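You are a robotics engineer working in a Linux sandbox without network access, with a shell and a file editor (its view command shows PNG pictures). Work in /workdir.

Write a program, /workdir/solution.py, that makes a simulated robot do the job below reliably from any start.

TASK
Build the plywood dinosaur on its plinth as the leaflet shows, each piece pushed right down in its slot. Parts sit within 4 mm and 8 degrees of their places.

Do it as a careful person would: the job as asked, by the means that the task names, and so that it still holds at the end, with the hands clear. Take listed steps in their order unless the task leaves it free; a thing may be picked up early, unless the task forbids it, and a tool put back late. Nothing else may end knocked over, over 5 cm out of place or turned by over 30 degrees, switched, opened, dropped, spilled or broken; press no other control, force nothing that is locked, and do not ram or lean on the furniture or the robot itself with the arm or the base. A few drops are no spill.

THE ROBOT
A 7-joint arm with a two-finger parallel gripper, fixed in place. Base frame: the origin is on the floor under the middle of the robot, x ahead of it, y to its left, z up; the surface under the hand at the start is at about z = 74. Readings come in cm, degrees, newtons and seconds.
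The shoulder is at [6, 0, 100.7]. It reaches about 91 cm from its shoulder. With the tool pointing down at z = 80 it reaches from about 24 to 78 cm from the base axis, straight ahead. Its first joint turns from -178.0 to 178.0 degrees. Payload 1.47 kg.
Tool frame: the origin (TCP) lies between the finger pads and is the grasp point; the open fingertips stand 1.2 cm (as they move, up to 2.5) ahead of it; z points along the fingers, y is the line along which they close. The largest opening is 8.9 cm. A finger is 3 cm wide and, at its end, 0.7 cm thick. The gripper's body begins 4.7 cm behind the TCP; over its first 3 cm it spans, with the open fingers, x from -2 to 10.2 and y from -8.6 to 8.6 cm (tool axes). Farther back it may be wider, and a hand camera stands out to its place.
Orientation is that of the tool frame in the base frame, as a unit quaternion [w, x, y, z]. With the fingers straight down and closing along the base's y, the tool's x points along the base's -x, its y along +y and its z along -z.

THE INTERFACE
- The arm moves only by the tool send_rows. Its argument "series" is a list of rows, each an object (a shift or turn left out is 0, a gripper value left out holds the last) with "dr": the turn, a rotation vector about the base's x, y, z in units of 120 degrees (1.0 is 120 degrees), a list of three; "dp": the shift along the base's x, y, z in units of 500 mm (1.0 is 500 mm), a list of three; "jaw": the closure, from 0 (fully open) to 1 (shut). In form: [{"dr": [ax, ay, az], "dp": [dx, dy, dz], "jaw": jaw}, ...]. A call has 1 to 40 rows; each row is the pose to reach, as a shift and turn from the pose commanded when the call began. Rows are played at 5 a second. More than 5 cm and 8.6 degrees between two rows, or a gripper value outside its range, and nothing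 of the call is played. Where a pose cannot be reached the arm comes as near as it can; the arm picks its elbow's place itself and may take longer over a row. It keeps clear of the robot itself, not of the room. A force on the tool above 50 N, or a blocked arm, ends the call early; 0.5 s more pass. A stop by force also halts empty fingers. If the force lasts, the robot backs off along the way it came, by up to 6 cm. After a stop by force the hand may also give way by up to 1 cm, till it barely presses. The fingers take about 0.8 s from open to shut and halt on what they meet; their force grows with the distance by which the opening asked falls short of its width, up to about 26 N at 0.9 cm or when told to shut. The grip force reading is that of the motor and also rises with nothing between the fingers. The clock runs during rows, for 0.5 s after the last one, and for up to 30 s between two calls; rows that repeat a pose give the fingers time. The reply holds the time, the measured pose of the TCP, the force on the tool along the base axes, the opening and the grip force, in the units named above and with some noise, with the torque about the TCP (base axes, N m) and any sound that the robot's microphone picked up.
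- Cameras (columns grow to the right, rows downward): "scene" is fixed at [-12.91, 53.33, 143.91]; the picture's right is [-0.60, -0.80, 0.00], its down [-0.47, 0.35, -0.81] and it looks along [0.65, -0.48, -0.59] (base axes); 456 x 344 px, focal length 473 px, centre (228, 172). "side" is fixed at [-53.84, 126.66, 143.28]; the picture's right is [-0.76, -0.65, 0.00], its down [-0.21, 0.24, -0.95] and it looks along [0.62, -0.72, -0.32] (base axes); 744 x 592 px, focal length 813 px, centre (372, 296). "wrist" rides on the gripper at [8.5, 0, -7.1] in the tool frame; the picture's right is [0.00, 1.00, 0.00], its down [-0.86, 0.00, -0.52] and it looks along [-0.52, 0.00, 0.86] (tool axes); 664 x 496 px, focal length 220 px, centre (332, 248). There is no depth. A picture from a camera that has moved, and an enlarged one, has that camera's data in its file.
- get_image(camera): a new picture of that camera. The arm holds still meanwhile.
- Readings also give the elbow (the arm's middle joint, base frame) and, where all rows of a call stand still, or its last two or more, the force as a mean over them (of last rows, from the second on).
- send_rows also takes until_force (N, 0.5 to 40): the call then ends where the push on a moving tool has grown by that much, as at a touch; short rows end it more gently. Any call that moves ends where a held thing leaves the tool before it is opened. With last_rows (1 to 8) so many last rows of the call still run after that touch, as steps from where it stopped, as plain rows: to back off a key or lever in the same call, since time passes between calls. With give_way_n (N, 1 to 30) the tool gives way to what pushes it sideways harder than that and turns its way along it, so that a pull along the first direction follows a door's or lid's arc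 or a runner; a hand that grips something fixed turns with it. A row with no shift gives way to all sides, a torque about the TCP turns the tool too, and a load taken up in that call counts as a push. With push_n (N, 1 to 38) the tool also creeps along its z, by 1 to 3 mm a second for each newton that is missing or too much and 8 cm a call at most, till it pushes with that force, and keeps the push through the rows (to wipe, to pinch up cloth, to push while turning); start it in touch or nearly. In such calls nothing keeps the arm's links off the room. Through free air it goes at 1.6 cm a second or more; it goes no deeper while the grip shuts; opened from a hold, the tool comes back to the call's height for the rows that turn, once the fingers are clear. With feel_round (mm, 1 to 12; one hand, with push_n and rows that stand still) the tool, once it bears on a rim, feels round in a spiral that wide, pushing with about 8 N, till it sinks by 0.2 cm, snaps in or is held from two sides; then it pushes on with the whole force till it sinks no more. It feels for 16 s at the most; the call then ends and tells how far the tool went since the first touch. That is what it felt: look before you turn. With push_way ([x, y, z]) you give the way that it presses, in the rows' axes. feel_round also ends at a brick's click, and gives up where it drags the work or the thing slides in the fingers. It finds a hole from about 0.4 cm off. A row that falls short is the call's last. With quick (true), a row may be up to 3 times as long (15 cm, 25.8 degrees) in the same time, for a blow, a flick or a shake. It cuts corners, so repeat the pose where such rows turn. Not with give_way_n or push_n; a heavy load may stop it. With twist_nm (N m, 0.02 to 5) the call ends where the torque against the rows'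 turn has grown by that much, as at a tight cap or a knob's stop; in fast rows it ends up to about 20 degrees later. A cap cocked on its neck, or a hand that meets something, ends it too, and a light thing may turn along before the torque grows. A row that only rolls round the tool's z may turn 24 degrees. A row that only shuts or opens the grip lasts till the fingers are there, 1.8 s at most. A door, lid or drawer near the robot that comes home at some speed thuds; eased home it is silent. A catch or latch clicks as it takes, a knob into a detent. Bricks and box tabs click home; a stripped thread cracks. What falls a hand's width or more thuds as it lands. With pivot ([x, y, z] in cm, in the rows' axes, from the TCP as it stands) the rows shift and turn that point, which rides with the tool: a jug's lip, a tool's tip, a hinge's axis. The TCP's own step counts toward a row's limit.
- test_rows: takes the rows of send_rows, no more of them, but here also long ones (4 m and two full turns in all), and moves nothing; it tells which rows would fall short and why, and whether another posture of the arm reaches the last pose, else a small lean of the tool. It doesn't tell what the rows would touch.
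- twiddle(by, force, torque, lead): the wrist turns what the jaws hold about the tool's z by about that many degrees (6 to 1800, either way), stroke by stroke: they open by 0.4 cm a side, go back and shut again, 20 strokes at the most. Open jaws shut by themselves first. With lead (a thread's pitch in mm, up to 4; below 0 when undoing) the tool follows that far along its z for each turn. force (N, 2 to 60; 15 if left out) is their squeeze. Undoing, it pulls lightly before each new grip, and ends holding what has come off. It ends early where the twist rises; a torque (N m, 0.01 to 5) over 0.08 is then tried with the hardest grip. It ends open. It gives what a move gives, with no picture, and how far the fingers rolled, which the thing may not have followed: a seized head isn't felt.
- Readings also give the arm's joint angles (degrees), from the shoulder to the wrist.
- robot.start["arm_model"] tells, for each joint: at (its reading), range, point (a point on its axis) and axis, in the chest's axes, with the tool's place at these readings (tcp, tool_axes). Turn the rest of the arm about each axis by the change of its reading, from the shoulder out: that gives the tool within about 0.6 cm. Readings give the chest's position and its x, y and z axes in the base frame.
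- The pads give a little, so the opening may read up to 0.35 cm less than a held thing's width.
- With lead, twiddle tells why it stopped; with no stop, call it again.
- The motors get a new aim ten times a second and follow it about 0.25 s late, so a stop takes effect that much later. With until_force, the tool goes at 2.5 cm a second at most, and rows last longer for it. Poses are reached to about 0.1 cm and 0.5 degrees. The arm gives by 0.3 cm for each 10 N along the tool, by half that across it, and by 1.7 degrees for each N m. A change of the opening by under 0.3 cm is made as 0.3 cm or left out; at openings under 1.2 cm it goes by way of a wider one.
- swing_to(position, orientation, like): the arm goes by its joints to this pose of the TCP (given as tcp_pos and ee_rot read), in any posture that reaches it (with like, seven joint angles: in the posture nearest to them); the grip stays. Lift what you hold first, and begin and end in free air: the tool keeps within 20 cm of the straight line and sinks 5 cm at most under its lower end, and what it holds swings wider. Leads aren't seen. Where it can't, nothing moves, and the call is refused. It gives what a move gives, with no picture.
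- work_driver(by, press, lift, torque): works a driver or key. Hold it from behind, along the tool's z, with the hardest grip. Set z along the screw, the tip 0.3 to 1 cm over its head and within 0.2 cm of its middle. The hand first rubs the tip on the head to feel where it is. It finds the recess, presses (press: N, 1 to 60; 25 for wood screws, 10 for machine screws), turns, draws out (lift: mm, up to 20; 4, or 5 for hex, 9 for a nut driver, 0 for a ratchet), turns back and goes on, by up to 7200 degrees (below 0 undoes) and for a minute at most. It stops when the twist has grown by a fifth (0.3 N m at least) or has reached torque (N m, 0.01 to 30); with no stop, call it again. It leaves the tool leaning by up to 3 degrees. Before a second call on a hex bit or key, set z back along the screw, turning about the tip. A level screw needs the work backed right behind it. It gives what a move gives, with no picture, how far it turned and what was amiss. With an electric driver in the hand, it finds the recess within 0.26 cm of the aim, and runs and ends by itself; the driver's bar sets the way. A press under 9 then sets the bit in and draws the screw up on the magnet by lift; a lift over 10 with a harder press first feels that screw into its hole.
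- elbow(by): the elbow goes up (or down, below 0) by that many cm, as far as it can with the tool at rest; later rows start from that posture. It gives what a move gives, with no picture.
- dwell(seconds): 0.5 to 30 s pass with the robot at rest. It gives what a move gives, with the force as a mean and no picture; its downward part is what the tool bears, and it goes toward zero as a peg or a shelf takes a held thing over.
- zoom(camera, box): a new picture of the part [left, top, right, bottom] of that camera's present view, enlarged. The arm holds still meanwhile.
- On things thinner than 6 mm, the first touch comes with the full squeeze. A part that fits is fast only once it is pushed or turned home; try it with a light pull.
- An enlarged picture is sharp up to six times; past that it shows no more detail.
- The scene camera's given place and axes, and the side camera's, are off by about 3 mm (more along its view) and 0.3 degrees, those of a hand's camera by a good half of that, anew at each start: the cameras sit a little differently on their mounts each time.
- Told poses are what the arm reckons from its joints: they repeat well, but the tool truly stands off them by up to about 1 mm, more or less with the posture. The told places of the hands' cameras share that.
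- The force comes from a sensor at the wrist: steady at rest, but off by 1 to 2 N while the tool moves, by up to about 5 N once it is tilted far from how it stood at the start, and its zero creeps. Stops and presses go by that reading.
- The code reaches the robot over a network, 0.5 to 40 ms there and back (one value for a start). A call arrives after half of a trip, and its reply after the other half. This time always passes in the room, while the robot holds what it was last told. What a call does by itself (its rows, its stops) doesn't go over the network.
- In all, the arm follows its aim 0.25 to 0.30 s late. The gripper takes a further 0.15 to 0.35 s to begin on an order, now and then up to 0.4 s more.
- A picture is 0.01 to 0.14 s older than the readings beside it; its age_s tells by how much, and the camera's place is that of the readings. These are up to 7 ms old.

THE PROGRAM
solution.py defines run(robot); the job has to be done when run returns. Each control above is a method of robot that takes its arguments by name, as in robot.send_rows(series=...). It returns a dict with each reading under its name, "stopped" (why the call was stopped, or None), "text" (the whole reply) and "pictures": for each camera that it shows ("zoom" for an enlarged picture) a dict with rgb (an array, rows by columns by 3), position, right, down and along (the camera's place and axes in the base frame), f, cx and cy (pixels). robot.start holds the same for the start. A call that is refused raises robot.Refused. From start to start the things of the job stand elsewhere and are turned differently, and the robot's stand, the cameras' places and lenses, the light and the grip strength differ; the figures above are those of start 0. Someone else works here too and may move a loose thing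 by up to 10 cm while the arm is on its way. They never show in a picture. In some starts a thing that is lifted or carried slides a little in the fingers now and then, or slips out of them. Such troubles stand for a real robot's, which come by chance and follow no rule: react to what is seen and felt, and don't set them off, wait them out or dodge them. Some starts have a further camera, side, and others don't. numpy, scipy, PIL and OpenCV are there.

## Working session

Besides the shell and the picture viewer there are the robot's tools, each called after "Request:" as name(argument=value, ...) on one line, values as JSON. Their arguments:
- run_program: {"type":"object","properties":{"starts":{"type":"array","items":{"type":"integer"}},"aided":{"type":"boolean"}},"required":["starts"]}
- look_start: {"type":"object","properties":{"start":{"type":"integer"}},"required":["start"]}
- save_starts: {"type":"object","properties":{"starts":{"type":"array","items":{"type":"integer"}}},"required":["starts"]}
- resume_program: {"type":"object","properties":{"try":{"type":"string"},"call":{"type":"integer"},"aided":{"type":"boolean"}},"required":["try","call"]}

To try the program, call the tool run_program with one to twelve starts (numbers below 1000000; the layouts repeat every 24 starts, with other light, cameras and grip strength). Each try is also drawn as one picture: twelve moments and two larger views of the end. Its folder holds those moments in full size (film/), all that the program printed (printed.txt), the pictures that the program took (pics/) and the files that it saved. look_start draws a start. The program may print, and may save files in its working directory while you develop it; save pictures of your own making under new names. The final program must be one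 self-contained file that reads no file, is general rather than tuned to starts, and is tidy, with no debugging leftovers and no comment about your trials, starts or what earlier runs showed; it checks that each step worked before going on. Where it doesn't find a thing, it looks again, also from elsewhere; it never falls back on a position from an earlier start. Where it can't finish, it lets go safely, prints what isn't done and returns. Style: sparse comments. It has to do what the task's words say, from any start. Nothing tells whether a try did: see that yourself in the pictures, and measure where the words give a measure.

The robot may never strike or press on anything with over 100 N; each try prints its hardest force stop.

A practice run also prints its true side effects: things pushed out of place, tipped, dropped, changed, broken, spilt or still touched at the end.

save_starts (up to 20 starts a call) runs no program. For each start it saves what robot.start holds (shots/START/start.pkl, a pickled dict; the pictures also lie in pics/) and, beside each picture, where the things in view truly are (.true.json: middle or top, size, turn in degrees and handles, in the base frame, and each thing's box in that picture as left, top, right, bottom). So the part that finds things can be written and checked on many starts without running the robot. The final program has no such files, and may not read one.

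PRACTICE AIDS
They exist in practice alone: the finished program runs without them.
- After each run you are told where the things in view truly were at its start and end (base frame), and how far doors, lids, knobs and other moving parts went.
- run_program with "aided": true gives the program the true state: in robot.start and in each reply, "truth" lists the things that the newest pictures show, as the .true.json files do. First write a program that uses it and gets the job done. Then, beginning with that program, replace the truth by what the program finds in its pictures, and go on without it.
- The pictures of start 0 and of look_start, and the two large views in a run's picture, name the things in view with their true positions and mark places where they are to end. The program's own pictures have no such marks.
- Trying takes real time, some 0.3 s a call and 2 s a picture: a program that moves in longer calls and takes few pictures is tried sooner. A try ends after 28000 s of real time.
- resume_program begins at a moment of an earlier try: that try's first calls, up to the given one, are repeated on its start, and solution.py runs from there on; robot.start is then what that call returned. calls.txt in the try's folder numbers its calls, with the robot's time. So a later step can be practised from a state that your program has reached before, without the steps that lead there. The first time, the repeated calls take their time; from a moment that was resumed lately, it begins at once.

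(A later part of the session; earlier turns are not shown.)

```bash
cd /workdir && cat build.sh && wc -l src/* && cat src/a_head.py src/b_shape.py src/c_kit.py
```

```text
#!/bin/sh
# ./build.sh dev|final
cd /workdir
if [ "$1" = final ]; then cat src/*.py | grep -v '^ *debug(' > solution.py; else cat src/*.py debugger.py $2 > solution.py; fi
python3 -m py_compile solution.py
   76 src/a_head.py
  125 src/b_shape.py
  111 src/c_kit.py
  183 src/d_vision.py
   98 src/e_find.py
  114 src/ea_hunt.py
  184 src/f_arm.py
   47 src/g_eyes.py
  156 src/h_grasp.py
   54 src/i_job.py
  249 src/j_scene.py
  109 src/k_plan.py
  113 src/ka_rescue.py
  393 src/l_job.py
 2012 total
"""Builds the plywood dinosaur. Lengths are in cm, angles in degrees, forces in N."""
import contextlib
import itertools

import cv2
import numpy as np
from scipy import ndimage
from scipy.spatial import ConvexHull
from scipy.spatial.transform import Rotation

UP = np.array([0.0, 0.0, 1.0])


# ---------------------------------------------------------------- geometry

def unit(v):
    v = np.asarray(v, float)
    return v / (np.linalg.norm(v, axis=-1, keepdims=True) + 1e-12)


def pose(shift=(0, 0, 0), turn=(0, 0, 0)):
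    T = np.eye(4)
    T[:3, :3] = Rotation.from_rotvec(np.array(turn, float), degrees=True).as_matrix()
    T[:3, 3] = shift
    return T


def at(x=0.0, y=0.0, z=0.0, yaw=0.0):
    return pose((x, y, z), (0, 0, yaw))


def inv(T):
    U = np.eye(4)
    U[:3, :3] = T[:3, :3].T
    U[:3, 3] = -T[:3, :3].T @ T[:3, 3]
    return U


def apply(T, points):
    return np.asarray(points, float) @ T[:3, :3].T + T[:3, 3]


def turn_of(T):
    return Rotation.from_matrix(T[:3, :3]).as_rotvec(degrees=True)


def offset(A, B):
    """Shift and turn that take A to B, in A's axes."""
    D = inv(A) @ B
    return np.r_[D[:3, 3], turn_of(D)]


def heading(v):
    return float(np.degrees(np.arctan2(v[1], v[0])))


def wrap(angle):
    return (angle + 180.0) % 360.0 - 180.0


def moved(T, shift):
    U = T.copy()
    U[..., :3, 3] += shift
    return U


def cheapest(costs, test):
    """The index of the lowest cost that passes the test, which takes many indices at once, or None."""
    order = np.argsort(costs, axis=None)[:np.isfinite(costs).sum()]
    for part in np.split(order, [40, 200, *range(600, len(order), 600)]):
        index = np.unravel_index(part, costs.shape)
        passed = test(*index)
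        if passed.any():
            return tuple(i[passed][0] for i in index)


class Shape:
    """An outline in the x-z plane, extruded along y, with the mouths of slots on its top."""

    def __init__(self, outline, thick, colour=None, mouths=()):
        o = np.array(outline, float)
        if np.sum(o[:, 0] * np.roll(o[:, 1], -1) - o[:, 1] * np.roll(o[:, 0], -1)) < 0:
            o = o[::-1]
        self.outline, self.thick, self.colour = o, thick, colour
        self.low = np.array([o[:, 0].min(), -thick / 2, o[:, 1].min()])
        self.high = np.array([o[:, 0].max(), thick / 2, o[:, 1].max()])
        self.middle = (self.low + self.high) / 2
        self.corners = np.array(list(itertools.product(*zip(self.low, self.high))))
        self.symmetric = bool(abs(self.middle[0]) < 0.01)
        v = np.c_[o[:, 0], np.zeros(len(o)), o[:, 1]]
        w = np.roll(v, -1, 0)
        rim = unit(np.cross(w - v, [0, -1, 0]))
        side = np.tile([0.0, 1.0, 0.0], (len(o), 1))
        half = side * thick / 2
        sharp = np.sum(rim * np.roll(rim, 1, 0), 1) < 0.9
        edges = [np.c_[v + half, w + half, rim, side, np.ones(len(o))],
                 np.c_[v - half, w - half, rim, -side, np.ones(len(o))],
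                 np.c_[v - half, v + half, rim, np.roll(rim, 1, 0), sharp]]
        for (x, y, dx, dy), (extra, deep) in itertools.product(mouths, ((0.32, 0), (0.04, 0.14))):
            c = np.array([[x + i * (dx + extra) / 2, y + j * (dy + extra) / 2, self.high[2] - deep]
                          for i, j in ((-1, -1), (1, -1), (1, 1), (-1, 1))])
            edges.append(np.c_[c, np.roll(c, -1, 0), np.tile(3 * UP, (4, 2)), np.ones(4)])
        self.edges = np.vstack(edges)
        self.rim = rim
        self.cache = {}

    def edge_points(self, step):
        """Points along all edges: place, tangent, the two faces' normals, sharpness."""
        step = 2 ** (round(2 * np.log2(max(step, 0.06))) / 2)
        if step not in self.cache:
            a, b = self.edges[:, :3], self.edges[:, 3:6]
            count = np.round(np.linalg.norm(b - a, axis=1) / step).astype(int)
            e = np.repeat(np.arange(len(a)), count)
            s = np.concatenate([(np.arange(n) + 0.5) / n for n in count if n])[:, None]
            self.cache[step] = np.c_[a[e] + s * (b - a)[e], unit(b - a)[e], self.edges[e, 6:]]
        return self.cache[step]

    def face_points(self, step=None):
        """Points spread over all faces, with their normals."""
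        size = self.high - self.low
        step = step or np.sqrt((size[0] * size[2] + size[0] * size[1]) / 160)
        if ('faces', step) not in self.cache:
            x, z = np.meshgrid(*[np.arange(self.low[i] + step / 2, self.high[i], step) for i in (0, 2)])
            flat = np.c_[x.ravel(), z.ravel()]
            flat = flat[self.contains(flat)]
            rows = [np.c_[flat[:, 0], np.full(len(flat), s * self.thick / 2), flat[:, 1],
                          np.tile([0, s, 0], (len(flat), 1))] for s in (-1, 1)]
            across = max(1, round(self.thick / step))
            for a, b, n in zip(self.outline, np.roll(self.outline, -1, 0), self.rim):
                along = round(np.linalg.norm(b - a) / step)
                for i, j in itertools.product(range(along), range(across)):
                    p = a + (b - a) * (i + 0.5) / along
                    rows.append([[p[0], ((j + 0.5) / across - 0.5) * self.thick, p[1], *n]])
            self.cache['faces', step] = np.vstack(rows)
        return self.cache['faces', step]

    def contains(self, flat):
        a, b = self.outline, np.roll(self.outline, -1, 0)
        x, z = flat[:, :1], flat[:, 1:]
        spans = (a[:, 1] > z) != (b[:, 1] > z)
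        cut = a[:, 0] + (z - a[:, 1]) * (b - a)[:, 0] / ((b - a)[:, 1] + 1e-12)
        return np.sum(spans & (x < cut), 1) % 2 == 1

    def blocks(self, points, eye):
        """Which lines from points to the eye (own axes) pass through the shape."""
        ray = eye - points + 1e-9
        s0, s1 = (self.low - points) / ray, (self.high - points) / ray
        enter = np.maximum(np.minimum(s0, s1).max(1), 0)
        leave = np.minimum(np.maximum(s0, s1).min(1), 1)
        hit = enter < leave
        if len(self.outline) > 4 and hit.any():
            p = (points + enter[:, None] * ray)[hit][:, ::2]
            d = ((leave - enter)[:, None] * ray)[hit][:, None, ::2]
            a = self.outline[None] - p[:, None]
            e = (np.roll(self.outline, -1, 0) - self.outline)[None]
            det = d[..., 0] * e[..., 1] - d[..., 1] * e[..., 0] + 1e-15
            s = (a[..., 0] * e[..., 1] - a[..., 1] * e[..., 0]) / det
            t = (a[..., 0] * d[..., 1] - a[..., 1] * d[..., 0]) / det
            hit[hit] = np.any((s > 0) & (s < 1) & (t > 0) & (t < 1), 1) | self.contains(p + d[:, 0] / 2)
        return hit


def mirrored(half):
    return half + [(-x, z) for x, z in half[::-1] if x]


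def block(length, width, height, colour=None, mouths=()):
    """A box on the table; its lowest edges are lost in shadow and left out."""
    shape = Shape([(-length / 2, 0), (length / 2, 0), (length / 2, height), (-length / 2, height)],
                  width, colour, mouths)
    shape.edges = shape.edges[np.maximum(shape.edges[:, 2], shape.edges[:, 5]) > 0]
    return shape


class Body:
    """A thing, or a bare frame, whose pose is kept relative to a parent."""

    def __init__(self, name, shape=None, parent=None, local=None):
        self.name, self.shape, self.parent = name, shape, parent
        self.local = self.rest = np.eye(4) if local is None else local

    @property
    def world(self):
        return self.local if self.parent is None else self.parent.world @ self.local

    @property
    def middle(self):
        return apply(self.world, self.shape.middle)

    @property
    def loose(self):
        return self.parent.name == 'loose'

    def put(self, parent, world):
        self.parent = parent
        self.local = self.rest = inv(parent.world) @ world

    def chain(self):
        return [self] + (self.parent.chain() if self.parent else [])


# ---------------------------------------------------------------- the kit

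PLY = 0.6


def notch(depth, z=0.0):
    return [(0, z + depth), (0.32, z + depth), (0.32, z + 0.14), (0.46, z)]


def leg(inner, outer, arch, shoulder):
    return Shape(mirrored([
        (0, 4.7), (arch, 4.5), (inner - 0.1, 3.4), (inner, 0.1), (inner + 0.1, 0), (outer - 0.1, 0),
        (outer, 0.1), (outer, 1.8), (outer + 0.4, 4.2), (outer + 0.4, 5), (outer - 0.1, 6.8), (shoulder, 8),
        (1.2, 8.1), (0.47, 7.97), (0.32, 7.8), (0.32, 6.4), (0, 6.4)]), PLY, 'leg')


def rib_top(z):
    return [(2.5, z - 0.4), (2.26, z - 0.32), (2.12, z - 0.44), (2.12, z - 1.3), (1.48, z - 1.3),
            (1.48, z - 0.23), (1.3, z), (0, z)]


def easel(width, length, lean, depth):
    """A board that leans back, and the space of its prop; only the board's edges show."""
    top = (length * np.sin(np.radians(lean)), length * np.cos(np.radians(lean)) + 0.6)
    shape = Shape([(0, 0.6), (depth, 0.6), top], width, 'print')
    shape.edges = shape.edges[np.maximum(shape.edges[:, 0], shape.edges[:, 3]) < depth]
    return shape


SHAPES = {
    'narrow leg': leg(1.9, 3.3, 1.1, 2.2),
    'wide leg': leg(2.5, 4.3, 1.7, 3.0),
    'fern': Shape(mirrored([
        (0, 0), (0.8, 0), (0.9, 0.1), (0.9, 1.6), (2.2, 2.6), (2.8, 3.8), (2.8, 4.1), (2, 3.9), (1.9, 5.7),
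        (0.8, 4.4), (0.6, 5.7), (0, 6.6)]), PLY, 'teal'),
    'backbone': Shape([
        (-15.9, 4.5), (-15.8, 4.6), (-14.2, 4.6), (-14.1, 4.5), (-14.1, 3.1), (-12, 3.1), (-10, 4.1),
        (-7.5, 5.6), (-5.46, 6.64), (-5.32, 6.57), (-5.32, 5.3), (-4.68, 5.3), (-4.68, 6.9), (-4.54, 7.1),
        (-2.5, 8), (-0.46, 8.48), (-0.32, 8.4), (-0.32, 7), (0.32, 7), (0.32, 8.56), (0.46, 8.7), (2.5, 9),
        (4.54, 9), (4.68, 8.86), (4.68, 7.4), (5.32, 7.4), (5.32, 8.82), (5.46, 8.95), (7.5, 8.7),
        (9.54, 8.12), (9.68, 7.96), (9.68, 6.4), (10.32, 6.4), (10.32, 7.75), (10.46, 7.85), (13.5, 6.8),
        (16.54, 6.12), (16.68, 5.94), (16.68, 5), (17.32, 5), (17.32, 5.78), (17.46, 5.9), (20.74, 5.82),
        (20.88, 5.67), (20.88, 4.8), (21.52, 4.8), (21.52, 5.64), (21.66, 5.78), (24.7, 5.5), (24.7, 5),
        (21.7, 3.6), (18, 3.1), (14.5, 2.4), (11.7, 1.2), (9.7, 0), (7.96, 0), (7.82, 0.14), (7.82, 1.4),
        (7.18, 1.4), (7.18, 0.14), (7.04, 0), (-7.04, 0), (-7.18, 0.14), (-7.18, 1.4), (-7.82, 1.4),
        (-7.82, 0.14), (-7.96, 0), (-8.7, 0), (-11, 0.6), (-14.7, 1), (-15.9, 1.8)], PLY, 'birch'),
    'head': Shape([
        (-4.8, 0.7), (-4.5, 0.2), (-3.8, 0), (1.5, 0), (1.9, 0.7), (1.9, 2.1), (1.3, 3), (0.2, 3.4),
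        (-1.2, 3.2), (-2.76, 2.32), (-4.4, 1.9), (-4.8, 1.3)], 1.84, 'green'),
    'small rib': Shape(mirrored(notch(1.4, 2.4) + [
        (1.5, 2.4), (2.2, 1.6), (2.5, 0), (3.4, 0), (4, 2.2), (4, 3), (3.2, 5.2)] + rib_top(7)), PLY, 'birch'),
    'large rib': Shape(mirrored(notch(1.4, 3.8) + [
        (1.5, 3.8), (3.1, 3), (3.4, 0), (4.3, 0), (4.9, 3.6), (4.9, 4.4), (4.1, 6.6)] + rib_top(8.4)),
        PLY, 'green'),
    'yellow plate': Shape(mirrored(notch(1) + [
        (1.2, 0), (1.7, 2.2), (1.7, 2.5), (1.25, 3.25), (0.4, 4.3), (0, 4.5)]), PLY, 'yellow'),
    'orange plate': Shape(mirrored(notch(1) + [
        (1.2, 0), (2.1, 2.2), (2.1, 2.5), (1.6, 3.95), (0.4, 5.4), (0, 5.6)]), PLY, 'orange'),
    'tail spikes': Shape(mirrored(notch(1) + [
        (1.2, 0), (2.7, 6.05), (2.7, 6.4), (2.4, 6.3), (0.8, 3.7), (0, 3.5)]), PLY, 'red'),
    'plinth': block(29, 13, 2, 'blue', [
        (-10, 2.6, PLY, 1.4), (-10, -2.6, PLY, 1.4), (5, 3.4, PLY, 1.8), (5, -3.4, PLY, 1.8),
        (11.8, -4.2, 1.8, PLY)]),
    'rib rack': block(23.5, 17, 2, 'rack'),
    'plate rack': block(20.5, 20, 1.8, 'rack'),
    'backbone rack': block(28, 6, 1.8, 'rack'),
    'leaflet': easel(42, 29.7, 30.5, 17),
}

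# What each rack holds: kind, x, y and the height of its foot.
STOCK = {
    'rib rack': [('narrow leg', -6, 6.5, 0.8), ('wide leg', 5.5, 6.5, 0.8),
                 ('large rib', -5.8, 0, 0.8), ('large rib', 5.8, 0, 0.8),
                 ('small rib', -5.5, -6.5, 0.8), ('small rib', 5.5, -6.5, 0.8)],
    'plate rack': [('yellow plate', -7.5, -8.25, 0.9), ('orange plate', 0, -8.25, 0.9),
                   ('yellow plate', 7.5, -8.25, 0.9), ('orange plate', -7.5, -2.75, 0.9),
                   ('yellow plate', 0, -2.75, 0.9), ('orange plate', 7.5, -2.75, 0.9),
                   ('yellow plate', -7.5, 2.75, 0.9), ('orange plate', 0, 2.75, 0.9),
                   ('tail spikes', 7.5, 2.75, 0.9), ('fern', -3.75, 8.25, 0.9), ('tail spikes', 3.75, 8.25, 0.9)],
    'backbone rack': [('backbone', 1.2, 0, 0.9)],
}

# Mean and spread of ln(R/G), ln(B/G) and ln(G), less those of the table top.
COLOURS = {
    'table': ((0.0, 0.0, -0.15), (0.04, 0.05, 0.45)),
    'blue': ((-0.09, 0.12, -0.15), (0.03, 0.035, 0.4)),
    'green': ((-0.31, -0.46, -0.7), (0.09, 0.13, 0.5)),
    'rack': ((0.26, -0.25, -0.8), (0.05, 0.07, 0.4)),
    'birch': ((0.15, -0.24, -0.45), (0.04, 0.055, 0.35)),
    'leg': ((0.35, -0.42, -0.95), (0.055, 0.09, 0.45)),
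    'yellow': ((0.22, -0.87, -0.65), (0.06, 0.25, 0.5)),
    'orange': ((0.6, -0.62, -1.05), (0.1, 0.18, 0.5)),
    'red': ((0.72, -0.09, -1.45), (0.2, 0.09, 0.55)),
    'teal': ((-0.56, -0.02, -1.0), (0.18, 0.07, 0.55)),
}


def finger_tip(width):
    return np.sqrt(5.5 ** 2 - (width / 2 - 0.9) ** 2) - 3.0


def hand_screens(T, width):
    """Fingers and palm, a little oversize, as shapes that hide things from a camera."""
    w, tip = width / 2 + 0.02, finger_tip(width)
    pad = Shape([(w, tip + 0.1), (w + 0.8, tip + 0.1), (w + 0.8, tip - 3.9), (w, tip - 3.9)], 3.4)
    link = Shape([(w + 0.5, tip - 0.6), (w + 1.5, tip - 0.6), (w + 1.5, tip - 3), (w + 2.4, tip - 3.5),
                  (w + 5.6, -5), (w + 5.6, -9), (w, -9), (w, tip - 3.5)], 2.6)
    palm = Shape([(-2.2, -4.6), (2.2, -4.6), (3.6, -10), (4, -22), (-6, -22), (-6, -8), (-2.8, -8)], 11)
    return [(palm, T)] + [(s, T @ at(yaw=a)) for s in (pad, link) for a in (90, -90)]
```

```bash
cd /workdir && cat src/d_vision.py src/e_find.py
```

```text
# ---------------------------------------------------------------- fitting models to pictures

class View:
    """A picture. mount and slack are the errors of the camera's told pose, lasting and for this picture."""

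    def __init__(self, picture, mount, screens=()):
        self.rgb, self.mount, self.screens = picture['rgb'], mount, list(screens)
        self.f = float(picture['f'])
        self.centre = np.array([picture['cx'], picture['cy']]) - 0.5
        self.size = np.array(self.rgb.shape[1::-1])
        axes = np.array([picture['right'], picture['down'], picture['along']]).T
        self.told = np.eye(4)
        self.told[:3, :3] = Rotation.from_matrix(axes).as_matrix()
        self.told[:3, 3] = picture['position']
        self.slack = Body('slack')
        self.levels = {}

    @property
    def world(self):
        return self.told @ self.mount.local @ self.slack.local

    def level(self, blur):
        if blur not in self.levels:
            self.levels[blur] = cv2.GaussianBlur(np.sqrt(self.rgb.astype(np.float32) + 12), (0, 0), blur)
        return self.levels[blur]

    def project(self, points):
        v = apply(inv(self.world), points)
        depth = np.maximum(v[..., 2:], 1e-3)
        return self.f * v[..., :2] / depth + self.centre, depth[..., 0]

    def inside(self, pixels, margin=3):
        return np.all((pixels > margin) & (pixels < self.size - 1 - margin), -1)

    def scale(self, point):
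        return self.f / max(self.project(point)[1], 5.0)

    def clear(self, points, bodies):
        eye = self.world[:3, 3]
        free = np.ones(len(points), bool)
        for shape, T in self.screens + [(b.shape, b.world) for b in bodies]:
            U = inv(T)
            free &= ~shape.blocks(apply(U, points), apply(U, eye))
        return free


def read(image, pixels):
    p = pixels.reshape(len(pixels), -1, 2).astype(np.float32)
    out = cv2.remap(image, p[..., 0], p[..., 1], cv2.INTER_LINEAR, borderMode=cv2.BORDER_REPLICATE)
    return out.reshape(pixels.shape[:-1] + image.shape[2:])


class Edges:
    """The edges of some bodies that a view should show, and the picture's contrast across them."""

    def __init__(self, view, bodies, others, reach, spacing=4.0, blur=0.8):
        self.view, self.bodies = view, bodies
        eye = view.world[:3, 3]
        rows = []
        for i, body in enumerate(bodies):
            T = body.world
            e = body.shape.edge_points(spacing / view.scale(body.middle))
            look = unit(apply(inv(T), eye) - e[:, :3])
            f1, f2 = np.sum(e[:, 6:9] * look, 1), np.sum(e[:, 9:12] * look, 1)
            contour = np.minimum(f1, f2) < 0
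            keep = (np.maximum(f1, f2) > 0.02) & (contour | (e[:, 12] > 0))
            keep &= np.abs(np.sum(e[:, 3:6] * look, 1)) < 0.96
            keep &= view.inside(view.project(apply(T, e[:, :3]))[0])
            lifted = apply(T, e[:, :3] + 0.03 * (e[:, 6:9] + e[:, 9:12]))
            rows.append(np.c_[e[:, :3], apply(T, e[:, :3]), e[:, 3:6] @ T[:3, :3].T, lifted,
                              contour, np.full(len(e), i)][keep])
        rows = np.vstack(rows)
        rows = rows[view.clear(rows[:, 9:12], others)]
        self.points, self.contour, self.owner = rows[:, :3], rows[:, 12] > 0, rows[:, 13].astype(int)
        self.pixels = view.project(rows[:, 3:6])[0]
        along = unit(view.project(rows[:, 3:6] + 0.01 * rows[:, 6:9])[0] - self.pixels)
        self.normal = along[:, ::-1] * [1, -1]
        self.step = blur / 1.6
        n = int(reach / self.step) + 2
        self.steps = np.arange(-n, n + 1) * self.step
        self.contrast = np.zeros((len(rows), len(self.steps)), np.float32)
        if len(rows):
            line = self.pixels[:, None] + self.steps[None, :, None] * self.normal[:, None]
            a, b, c = [read(view.level(blur), line + k * 1.8 * blur * along[:, None]) for k in (-1, 0, 1)]
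            across = np.linalg.norm(np.gradient(a + b + c, axis=1), axis=2) * 1.6 / 3
            slope = np.linalg.norm(a - c, axis=2) / 3.6
            self.contrast = np.maximum(across - slope, 0) * view.inside(line, 1)
            self.floor = 2.5 * np.quantile(across, 0.3) + 0.01

    def linearise(self, free):
        """Where each point lies along its normal now, and how that changes with the free poses."""
        X = np.zeros_like(self.points)
        for i, body in enumerate(self.bodies):
            X[self.owner == i] = apply(body.world, self.points[self.owner == i])
        C = self.view.world
        pixels, depth = self.view.project(X)
        g = np.c_[self.normal * self.view.f, -np.sum(self.normal * (pixels - self.view.centre), 1)]
        g = (g / depth[:, None]) @ C[:3, :3].T
        J = np.zeros((len(X), 6 * len(free)))
        for k, node in enumerate(free):
            if node in (self.view.mount, self.view.slack):
                T, sign = C, -np.ones(len(X))
            else:
                T, sign = node.world, np.array([node in b.chain() for b in self.bodies], float)[self.owner]
            if sign.any():
                J[:, 6 * k:6 * k + 6] = sign[:, None] * np.c_[
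                    g @ T[:3, :3], np.radians(np.cross(X - T[:3, 3], g) @ T[:3, :3])]
        return np.sum(self.normal * (pixels - self.pixels), 1), J

    def peaks(self, count=4):
        g = self.contrast
        top = (g[:, 1:-1] > g[:, :-2]) & (g[:, 1:-1] >= g[:, 2:]) & (g[:, 1:-1] > self.floor)
        height = np.where(top, g[:, 1:-1], 0)
        j = np.argsort(-height, 1)[:, :count]
        i = np.arange(len(g))[:, None]
        a, b, c = g[i, j], g[i, j + 1], g[i, j + 2]
        place = self.steps[j + 1] + self.step * np.clip((a - c) / (2 * (a - 2 * b + c) - 1e-9), -1, 1)
        return place, height[i, j] / (height[i, j] + 2 * self.floor)


def search(views, bodies, others, node, spans, blur=1.6):
    """Moves node to where, within spans along its own axes, the edges match best."""
    spans = np.array(spans, float)
    sets = []
    for view in views:
        e = Edges(view, bodies, others, 1, 5.0, blur)
        if len(e.points) > 5:
            J = e.linearise([node])[1]
            reach = min(float(np.max(np.abs(J) @ spans)) + 2, 150)
            sets.append((Edges(view, bodies, others, reach, 5.0, blur), J))
    if not sets:
        return
    speed = np.max([np.quantile(np.abs(J), 0.9, axis=0) for _, J in sets], 0)
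    counts = np.ceil(spans * speed / (1.3 * blur))
    while np.prod(2 * counts + 1) > 30000:
        counts[np.argmax(counts)] -= 1
    grid = np.array(list(itertools.product(*[np.linspace(-s, s, int(2 * n + 1)) if n else [0.0]
                                             for s, n in zip(spans, counts)])), np.float32)
    score = np.zeros(len(grid))
    for e, J in sets:
        strength = e.contrast / (e.contrast + 3 * e.floor)
        skip = 1 + len(J) // 400
        for row, j in zip(strength[::skip], (J[::skip] / e.step).astype(np.float32)):
            score += skip * row[np.clip(np.rint(grid @ j).astype(int) + len(row) // 2, 0, len(row) - 1)]
    score *= 1 - 0.04 * np.sum((grid / (spans + 1e-9)) ** 2, 1)
    best = grid[np.argmax(score)]
    node.local = node.local @ pose(best[:3], best[3:])


def refine(views, bodies, others, free, reaches=(4.0, 2.0), prior=None):
    """Least squares on the nearest edges. free maps bodies and mounts to their six spreads."""
    nodes = list(free)
    start = {n: (prior or {}).get(n, n.local.copy()) for n in nodes}
    spread = np.maximum(np.concatenate([free[n] for n in nodes]), 1e-5)
    for reach in reaches:
        sets = [e for e in (Edges(v, bodies, others, reach + 1) for v in views) if len(e.points)]
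        found = [e.peaks() for e in sets]
        for width in np.geomspace(reach, max(reach / 3, 1.0), 5):
            H = np.diag(spread ** -2.0)
            rhs = -np.concatenate([offset(start[n], n.local) for n in nodes]) / spread ** 2
            for e, (place, strength) in zip(sets, found):
                now, J = e.linearise(nodes)
                miss = place - now[:, None]
                weight = strength / (1 + (miss / (0.6 * width)) ** 2) ** 2
                pick = np.arange(len(now)), np.argmax(weight, 1)
                H += J.T @ (J * weight[pick][:, None])
                rhs += J.T @ (weight[pick] * miss[pick])
            for n, d in zip(nodes, np.linalg.solve(H, rhs).reshape(-1, 6)):
                n.local = n.local @ pose(d[:3], d[3:])


def match(views, bodies, others):
    """The share of the bodies' expected edge points that the pictures show."""
    found = total = 0
    for view in views:
        e = Edges(view, bodies, others, 3)
        if len(e.points):
            place, strength = e.peaks()
            found += np.any((np.abs(place) < 1.3) & (strength > 0.42), 1).sum()
            total += len(place)
    return found / (total + 3)


# ---------------------------------------------------------------- finding things by their colours

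def tints(view):
    if 'tints' not in view.levels:
        r, g, b = cv2.split(np.log(cv2.GaussianBlur(view.rgb.astype(np.float32), (0, 0), 0.9) + 4))
        view.levels['tints'] = np.dstack([r - g, b - g, g])
    return view.levels['tints']


def table_tint(views, points):
    found = []
    for view in views:
        pixels = view.project(points)[0]
        found.append(read(tints(view), pixels)[view.inside(pixels) & view.clear(points, [])])
    return np.median(np.vstack(found), 0)


def likeness(view, colour):
    if colour == 'print' and colour not in view.levels:
        grey = tints(view)[..., 2]
        busy = cv2.GaussianBlur(np.minimum(np.abs(grey - cv2.GaussianBlur(grey, (0, 0), 3)), 0.1), (0, 0), view.f / 50)
        view.levels[colour] = np.clip(busy / 0.035, 0, 1)
    if colour not in view.levels:
        mean, spread = np.array(COLOURS[colour], np.float32)
        miss = np.sum(((tints(view) - np.float32(view.mount.white) - mean) / spread) ** 2, 2)
        view.levels[colour] = 1 / (1 + (miss / 6) ** 2)
    return view.levels[colour]


def covered(view, bodies):
    """The pixels that these bodies and the robot take up."""
    mask = np.zeros(view.rgb.shape[:2], np.uint8)
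    for shape, T in view.screens + [(b.shape, b.world) for b in bodies]:
        o = shape.outline
        a, b = [apply(T, np.c_[o[:, 0], np.full(len(o), y), o[:, 1]]) for y in (shape.low[1], shape.high[1])]
        for face in [a, b, *np.stack([a, np.roll(a, 1, 0), np.roll(b, 1, 0), b], 1)]:
            pixels, depth = view.project(face)
            if depth.min() > 1:
                cv2.fillPoly(mask, [np.round(pixels).astype(np.int32)], 1)
    return cv2.dilate(mask, np.ones((3, 3), np.uint8)).astype(np.float32)


def colour_match(views, bodies, others):
    """How far the faces that should be in view have the bodies' colours."""
    found = total = 0
    for view, body in itertools.product(views, bodies):
        p, T = body.shape.face_points(), body.world
        facing = np.sum(p[:, 3:] * unit(apply(inv(T), view.world[:3, 3]) - p[:, :3]), 1)
        points = apply(T, p[:, :3] + 0.03 * p[:, 3:])
        pixels = view.project(points)[0]
        weight = np.maximum(facing, 0) * view.inside(pixels) * view.clear(points, others)
        found += weight @ read(likeness(view, body.shape.colour), pixels)
        total += weight.sum()
    return found / (total + 2)


def sightings(views, root, bodies, others, centre, span, cell, facing=None):
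    """The likeliest poses of a group that stands on the table, by sliding its colours over the pictures."""
    level = root.world
    level[:2, 3] = 0
    size = int(span / cell)
    grid = np.stack(np.meshgrid(*[c + cell * np.arange(-size, size + 1) for c in centre[:2]]), -1)
    hidden = [covered(v, others) for v in views]
    maps, samples = {}, []
    for body in bodies:
        p = body.shape.face_points()
        T = level @ inv(root.world) @ body.world
        p = apply(T, p[:, :3])[p[:, 3:] @ T[2, :3] > (0.5 if body.shape.thick > 2 else -0.5)]
        for x, y, z in p[np.random.default_rng(0).permutation(len(p))[:max(12, 90 // len(bodies))
                                                                      if body is not bodies[0] else 90]]:
            samples.append((x, y, (body.shape.colour, round(z / cell) * cell)))
    for colour, z in {s[2] for s in samples}:
        found, total = 0, 0.5
        for view, mask in zip(views, hidden):
            pixels = view.project(np.dstack([grid, np.full(grid.shape[:2], z)]))[0]
            weight = view.inside(pixels) * (1 - read(mask, pixels))
            found, total = found + weight * read(likeness(view, colour), pixels), total + weight
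        maps[colour, z] = np.float32(found / total)
    flat = np.array([s[:2] + (0,) for s in samples])
    radius = np.linalg.norm(flat, axis=1).max()
    pad = int(radius / cell) + 2
    maps = {k: np.pad(m, pad) for k, m in maps.items()}
    yaws = np.linspace(0, 360, 4 * int(np.clip(1.2 * radius / cell, 6, 20)), endpoint=False)
    if facing is not None:
        yaws = yaws[np.abs(wrap(yaws - facing)) < 35]
    score = np.zeros((len(yaws),) + grid.shape[:2], np.float32)
    for plane, yaw in zip(score, yaws):
        for (j, i, _), s in zip(np.rint(apply(at(yaw=yaw), flat) / cell).astype(int) + pad, samples):
            plane += maps[s[2]][i:i + len(grid), j:j + len(grid)]
    poses = []
    floor = 0.6 * score.max()
    while len(poses) < (5 if facing is None else 12) and score.max() > floor:
        k, i, j = np.unravel_index(np.argmax(score), score.shape)
        poses.append(at(*grid[i, j], 0, yaws[k]) @ level)
        score[np.abs(wrap(yaws - yaws[k])) < 30, max(i - 4, 0):i + 5, max(j - 4, 0):j + 5] = 0
    return poses
```

```bash
cd /workdir && cat src/ea_hunt.py src/f_arm.py src/g_eyes.py
```

```text
# ---------------------------------------------------------------- finding a piece that lies anyhow

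class Evidence:
    """What a picture says for a thing of some colour being at a point, given the things that are known."""

    def __init__(self, view, colour, bodies, centre):
        self.view = view
        known = likeness(view, 'table')
        for other in {b.shape.colour for b in bodies}:
            mask = covered(view, [b for b in bodies if b.shape.colour == other])
            known = np.maximum(known, likeness(view, other) * cv2.dilate(mask, np.ones((5, 5), np.uint8)))
        odds = 1.6 * (np.sqrt(1 / np.clip(known, 0.25, 1) - 1) - np.sqrt(1 / np.clip(likeness(view, colour), 0.15, 1) - 1))
        self.odds = np.float32(odds * (1 - covered(view, [])))
        self.cell = int(np.ceil(0.3 * view.scale(centre)))
        pixels, depth = view.project(np.vstack([apply(b.world, b.shape.face_points(0.17)[:, :3]) for b in bodies]))
        seen = view.inside(pixels, 0)
        self.depth = np.full(view.size // self.cell + 1, np.inf)
        np.minimum.at(self.depth, tuple((pixels[seen] // self.cell).astype(int).T), depth[seen])

    def at(self, points):
        pixels, depth = self.view.project(points)
        seen = self.view.inside(pixels, 0)
        x, y = np.moveaxis(np.where(seen[..., None], pixels + 0.5, 0).astype(int), -1, 0)
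        return self.odds[y, x] * (seen & (depth < self.depth[x // self.cell, y // self.cell] + 0.9))


class Hunt:
    """A search for a loose piece round a place. Poses are those of the piece's middle."""

    def __init__(self, views, shape, others, place, floor):
        self.views, self.shape, self.others, self.centre = views, shape, others, np.r_[place[:2], floor]
        self.evidence = [Evidence(v, shape.colour, others, self.centre) for v in views]
        self.size = np.linalg.norm(shape.high - shape.low)
        self.rng = np.random.default_rng(0)
        self.points = self.rng.permutation(shape.face_points())[:220] - np.r_[shape.middle, 0, 0, 0]

    def support(self, poses, count=None):
        p, R, places = self.points[:count], poses[:, :3, :3], poses[:, :3, 3]
        points = p[:, :3] @ R.transpose(0, 2, 1) + places[:, None]
        votes = []
        for e in self.evidence:
            toward = unit(np.einsum('nij,ni->nj', R, e.view.world[:3, 3] - places))
            votes.append(np.mean(np.maximum(toward @ p[:, 3:].T, 0) * e.at(points), 1))
        sunk = np.maximum(self.centre[2] - points[..., 2], 0).mean(1)
        # The worst picture counts little: something unknown may stand in its way.
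        return (np.sum(votes, 0) - 0.75 * np.min(votes, 0) - 6 * sunk) / (len(votes) - 0.75)

    def peaks(self, span):
        """Places where at least two pictures show the piece's colour."""
        cell = 0.8 if span > 15 else 0.5
        flat = np.arange(-span, span, cell)
        grid = self.centre + np.stack(np.meshgrid(flat, flat, np.arange(0.4, 19, cell), indexing='ij'), -1)
        votes = np.sort([e.at(grid) for e in self.evidence], 0)
        votes = np.maximum(votes[:-1].sum(0) + np.minimum(votes[-1], 0.5) - 0.5, 0)
        votes = ndimage.gaussian_filter(votes, np.array([1, 1, 0.5]) * min(self.size / 4, 5) / cell, mode='nearest')
        for _ in range(3):
            peak = grid[np.unravel_index(np.argmax(votes), votes.shape)]
            votes[np.linalg.norm(grid - peak, axis=-1) < 0.6 * self.size] = 0
            yield peak

    def scatter(self, place, n=3000):
        """Poses round a place: lying, leaning and upright."""
        angles = self.rng.uniform([0, -90, 0], [360, 90, 360], (n, 3))
        angles[:n // 3, 1] = self.rng.choice([-90, 90], n // 3)
        angles[-n // 5:, 1:] = 0
        poses = np.tile(np.eye(4), (n, 1, 1))
        poses[:, :3, :3] = Rotation.from_euler('ZXY', angles, degrees=True).as_matrix()
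        poses[:, :3, 3] = place + self.rng.normal(0, self.size / 16, (n, 3))
        return poses

    def climb(self, poses, keeps, reaches, count=None):
        """Moves each pose uphill by random steps, and drops the worst as it goes."""
        scores = self.support(poses, count)
        levers = (self.shape.high - self.shape.low)[[2, 0, 0]] / 3.5
        for keep, reach in zip(keeps, reaches * min(self.size, 20)):
            poses = np.repeat(poses[np.argsort(-scores)[:keep]], 8, 0)
            step = self.rng.normal(0, reach, (len(poses), 6)) * (self.rng.random((len(poses), 6)) < 0.6)
            step[::8] = 0
            poses[:, :3, :3] = poses[:, :3, :3] @ Rotation.from_rotvec(step[:, 3:] / levers).as_matrix()
            poses[:, :3, 3] += step[:, :3]
            scores = self.support(poses, count).reshape(-1, 8)
            poses, scores = poses[np.argmax(scores, 1) + np.arange(0, len(poses), 8)], scores.max(1)
        return poses[np.argsort(-scores)]

    def polish(self, T):
        """Fits a pose to the edges: its merit, its share of matching edges, and the pose."""
        node = Body('middle', local=T)
        piece = Body('loose', self.shape, node, at(*-self.shape.middle))
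        refine(self.views, [piece], self.others + [piece], {node: (0.5, 0.5, 0.5, 8, 8, 8)}, (8, 5, 3, 2))
        share = match(self.views, [piece], self.others + [piece])
        return share + np.clip(self.support(node.local[None])[0], -1, 0.6), share, node.local

    def best(self, span, guesses=()):
        """The best pose of the piece within span of the place, after its share of matching edges."""
        poses = np.vstack([self.climb(self.scatter(p), np.geomspace(120, 16, 14).astype(int),
                                      np.geomspace(0.12, 0.04, 14), 90) for p in self.peaks(span)])
        flips = [pose(turn=t) for t in 180 * np.eye(3)]
        poses = np.vstack([poses] + [poses[np.argsort(-self.support(poses))[:4]] @ F for F in flips])
        poses = self.climb(poses, [60] * 8 + [30] * 12, np.geomspace(0.07, 0.012, 20))
        distinct = []
        for T in poses:
            twins = [T] + [T @ flips[2]] * self.shape.symmetric
            if all(np.linalg.norm(offset(U, V) * [8, 8, 8, 1, 1, 1]) > 22 for U in distinct for V in twins):
                distinct.append(T)
        fits = [self.polish(T) for T in distinct[:8] + [T @ at(*self.shape.middle) for T in guesses]]
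        if max(f[1] for f in fits) < 0.6:
            # Colour tells the piece's plane better than how it is turned within it.
            for F, turn in itertools.product([np.eye(4), flips[2]][:2 - self.shape.symmetric], range(0, 360, 20)):
                T = distinct[0] @ F @ pose(turn=(0, turn, 0))
                fits.append(self.polish(self.climb(T[None], [1] * 8, np.geomspace(0.04, 0.015, 8))[0]))
        _, share, T = max(fits, key=lambda f: f[0])
        return share, T @ at(*-self.shape.middle)


# ---------------------------------------------------------------- the arm

DOWN = pose(turn=(180, 0, 0))
ARM_LENGTH, WRIST_BACK, WRIST_ASIDE = 64.9, 24.7, 7.6
SWEEP_RADIUS = 60


class Trouble(Exception):
    pass


class Blocked(Trouble):
    pass


class Slip(Exception):
    pass


def hand_pose(place, yaw, lean=(0, 0, 0)):
    """Fingers down and the camera's side toward yaw, then leant by a turn about level axes."""
    return at(*place, yaw) @ pose(turn=lean) @ DOWN


def closure(width):
    return float(np.clip(1 - width / 8.9, 0, 1))


class Arm:
    def __init__(self, robot):
        self.robot = robot
        start = robot.start
        self.shoulder = np.array(start['chest position']) + start['arm_model']['point'][0]
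        self.hand = Body('hand')
        self.note(start)
        self.aim = self.pose.copy()

    @property
    def pose(self):
        return self.hand.local

    def note(self, reply):
        w, x, y, z = reply['ee_rot']
        self.hand.local = pose(reply['tcp_pos'], Rotation.from_quat([x, y, z, w]).as_rotvec(degrees=True))
        self.width, self.joints, self.elbow = reply['gripper_width'], reply['joint angles'], reply['elbow']
        self.force, self.stopped, self.text = np.array(reply['wrist_force']), reply['stopped'], reply['text']

    def screens(self):
        joints = [self.shoulder - 30 * UP, self.shoulder, np.array(self.elbow),
                  apply(self.pose, [0, 0, -WRIST_BACK])]
        links = []
        for a, b, r in zip(joints, joints[1:], (11, 8, 7)):
            d = b - a
            T = at(*a, heading(d)) @ pose(turn=(0, -np.degrees(np.arcsin(unit(d)[2])), 0))
            far = np.linalg.norm(d) + r - 2
            links.append((Shape([(-6, -r), (far, -r), (far, r), (-6, r)], 2 * r), T))
        return hand_screens(self.pose, self.width) + links

    def slack(self, T):
        """How much more the arm could stretch with the tool at T."""
        v = T[..., :3, 3] - WRIST_BACK * T[..., :3, 2] - self.shoulder
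        axial = np.sum(v * T[..., :3, 2], -1)
        across = np.sqrt(np.maximum(np.sum(v * v, -1) - axial ** 2, 0))
        return ARM_LENGTH - np.hypot(axial, across - WRIST_ASIDE)

    def strain(self, poses, rise):
        """A cost for each pose, infinite where the arm can't take it or can't rise from it."""
        out = unit((poses[:, :3, 3] - self.shoulder) * [1, 1, 0])
        y, z = poses[:, :3, 1], poses[:, :3, 2]
        roll = np.abs(np.degrees(np.arctan2(np.sum(y * out, 1), np.cross(y, out)[:, 2])))
        tilt = np.degrees(np.arccos(np.clip(-z[:, 2], -1, 1)))
        slack = np.minimum(self.slack(poses), self.slack(at(z=rise) @ poses))
        wrist = np.linalg.norm((poses[:, :3, 3] - WRIST_BACK * z - self.shoulder)[:, :2], axis=1)
        possible = (roll + tilt / 2 < 160) & (slack > 0.7) & (wrist > 19)
        cost = roll / 600 + 0.25 * np.maximum(2.5 - slack, 0) + 0.15 * np.maximum(28 - wrist, 0)
        return np.where(possible, cost, np.inf)

    def polar(self, T):
        """Radius, bearing and height from the shoulder, the hand's roll from outward, and its lean."""
        axis = np.cross(-UP, T[:3, 2])
        lean = unit(axis) * np.degrees(np.arctan2(np.linalg.norm(axis), -T[2, 2]))
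        yaw = heading((pose(turn=-lean) @ T)[:3, 0])
        v = T[:3, 3] - self.shoulder
        return np.r_[np.hypot(*v[:2]), heading(v), T[2, 3], wrap(yaw - heading(v)), apply(at(yaw=-yaw), lean)]

    def from_polar(self, p):
        place = apply(at(*self.shoulder[:2], 0, p[1]), [p[0], 0, p[2]])
        return hand_pose(place, p[1] + p[3], p[4:])

    def play(self, poses, width=None, **options):
        """Runs through poses; tells whether it came to the last one."""
        for i in range(0, len(poses), 40):
            part = poses[i:i + 40]
            rows = [{'dp': ((T - self.aim)[:3, 3] / 50).tolist(),
                     'dr': (turn_of(T @ inv(self.aim)) / 120).tolist()} for T in part]
            if width is not None:
                rows[0]['jaw'] = closure(width)
            self.note(self.robot.send_rows(series=rows, **options))
            debug('play', len(rows), options, width, 'off', (self.pose - part[-1])[:3, 3], 'F', self.force, 'w', self.width, self.stopped, text=self.text)
            if self.stopped or 'out of reach' in self.text:
                self.settle()
                if 'left the tool' in (self.stopped or ''):
                    raise Slip('a piece slipped from the fingers')
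                return False
            self.aim = part[-1].copy()
        return True

    def settle(self):
        """Reckons the next rows from where the hand is read to be, which takes out its standing error."""
        self.aim = self.pose.copy()

    @staticmethod
    def between(A, B, step=4.0):
        shift, turn = (B - A)[:3, 3], turn_of(B @ inv(A))
        n = int(max(1, np.ceil(np.linalg.norm(shift) / step), np.ceil(np.linalg.norm(turn) / 8)))
        out = [pose(A[:3, 3] + shift * k / n, turn * k / n) for k in range(1, n + 1)]
        for T in out:
            T[:3, :3] = T[:3, :3] @ A[:3, :3]
        return out

    def line(self, goal, step=4.0, rest=0, width=None, **options):
        return self.play(self.between(self.aim, goal, step) + [goal] * rest, width, **options)

    def grip(self, width):
        self.play([self.aim], width)

    def strayed(self):
        return max(abs(self.joints[2]), abs(wrap(self.joints[0] - self.polar(self.pose)[1]))) > 70

    def raise_elbow(self):
        self.note(self.robot.elbow(by=40))
        debug('ELBOW', self.joints)
        self.settle()

    def unwind(self, height):
        """Rises and takes the plain posture, elbow up, so that no joint runs into its end."""
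        _, bearing, level, roll = self.polar(self.aim)[:4]
        for radius in (44, 34):
            goal = self.from_polar([radius, bearing, max(level, height + 5), np.clip(roll, -150, 150), 0, 0, 0])
            self.play(self.route(goal, height + 5))
            self.raise_elbow()
            x, y, z, w = Rotation.from_matrix(goal[:3, :3]).as_quat()
            like = [bearing, 0, 0, 105, 0, 75, -self.polar(goal)[3]]
            with contextlib.suppress(self.robot.Refused):
                self.note(self.robot.swing_to(position=goal[:3, 3].tolist(), orientation=[w, x, y, z], like=like))
                debug('UNWOUND', self.joints, text=self.text)
                return self.settle()

    def route(self, goal, height, radius=None):
        """Poses that lead up to height and round the shoulder to above the goal."""
        a, b = self.polar(self.aim), self.polar(goal)
        a[3] = wrap(a[3] + self.joints[6]) - self.joints[6]
        b[1] = a[1] + wrap(b[1] - a[1])
        corners = [p.copy() for p in (a, a, a, b, b)]
        for p in corners[1:]:
            p[2] = max(p[2], height)
        for p in corners[2:4]:
            p[0] = radius or min(p[0], max(SWEEP_RADIUS, min(a[0], b[0])))
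        path = [self.aim]
        for p, q in zip(corners, corners[1:]):
            d = np.abs(q - p)
            far = np.linalg.norm([d[0], np.radians(d[1]) * max(p[0], q[0]), d[2]])
            turn = np.linalg.norm([q[1] + q[3] - p[1] - p[3], *d[4:]])
            n = int(np.ceil(max(far / 3.8, turn / 7.8) - 1e-3))
            for k in range(1, n + 1):
                s = p + (q - p) * k / n
                while self.slack(self.from_polar(s)) < 0.5:
                    s[0] -= 0.3
                path += self.between(path[-1], self.from_polar(s), 4.8)
        return path[1:] + path[-1:]

    def travel(self, goal, height, width=None, radius=None, touch=4.0):
        """Over everything and gently down to goal; tells whether it came down freely."""
        if self.strayed():
            self.raise_elbow()
        if width and self.strayed():
            self.unwind(height)
        if not self.play(self.route(goal, height, radius), width):
            if not self.stopped:
                self.unwind(height)
            if self.stopped or not self.play(self.route(goal, height, radius), width):
                raise Trouble('the arm was held up on its way (%s)' % (self.stopped or 'out of reach'))
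        self.settle()
        return (self.aim - goal)[2, 3] < 0.2 or self.line(goal, 1.0, rest=1, until_force=touch)
class Eyes:
    def __init__(self, robot, arm):
        self.robot, self.arm = robot, arm
        self.first = robot.start['pictures']
        self.mounts = {name: Body(name) for name in self.first}
        self.fixed = [name for name in self.first if name != 'wrist']
        self.wrist = inv(arm.pose) @ View(self.first['wrist'], None).told

    def view(self, camera, picture):
        view = View(picture, self.mounts[camera], self.arm.screens())
        if camera == 'wrist':
            self.wrist = inv(self.arm.pose) @ view.told
        return view

    def picture(self, camera):
        return self.view(camera, self.robot.get_image(camera=camera)['pictures'][camera])

    def expected(self, camera):
        view = View(self.first[camera], self.mounts[camera], self.arm.screens())
        if camera == 'wrist':
            view.told = self.arm.pose @ self.wrist
        return view

    def zoom(self, camera, points):
        view = self.expected(camera)
        pixels = np.clip(view.project(points)[0], 0, view.size)
        low, high = pixels.min(0), pixels.max(0)
        size = view.size * np.clip(np.max((high - low) / view.size), 1 / 6, 1)
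        corner = np.clip((low + high - size) / 2, 0, view.size - size)
        box = [int(round(v)) for v in (*corner, *(corner + size))]
        return self.view(camera, self.robot.zoom(camera=camera, box=box)['pictures']['zoom'])

    def best_fixed(self, bodies, others):
        """The fixed camera that shows most of these bodies, if any does."""
        def worth(camera):
            view = self.expected(camera)
            points = np.vstack([apply(b.world, b.shape.edge_points(0.5)[:, :3]) for b in bodies])
            seen = view.inside(view.project(points)[0]) & view.clear(points, [o for o in others if o not in bodies])
            return seen.mean() * view.scale(points.mean(0))
        camera = max(self.fixed, key=worth)
        return camera if worth(camera) > 0.5 else None

    def close_up(self, points, bodies, others):
        cameras = ['wrist', self.best_fixed(bodies, others)]
        return [self.zoom(camera, points) for camera in cameras if camera]
```

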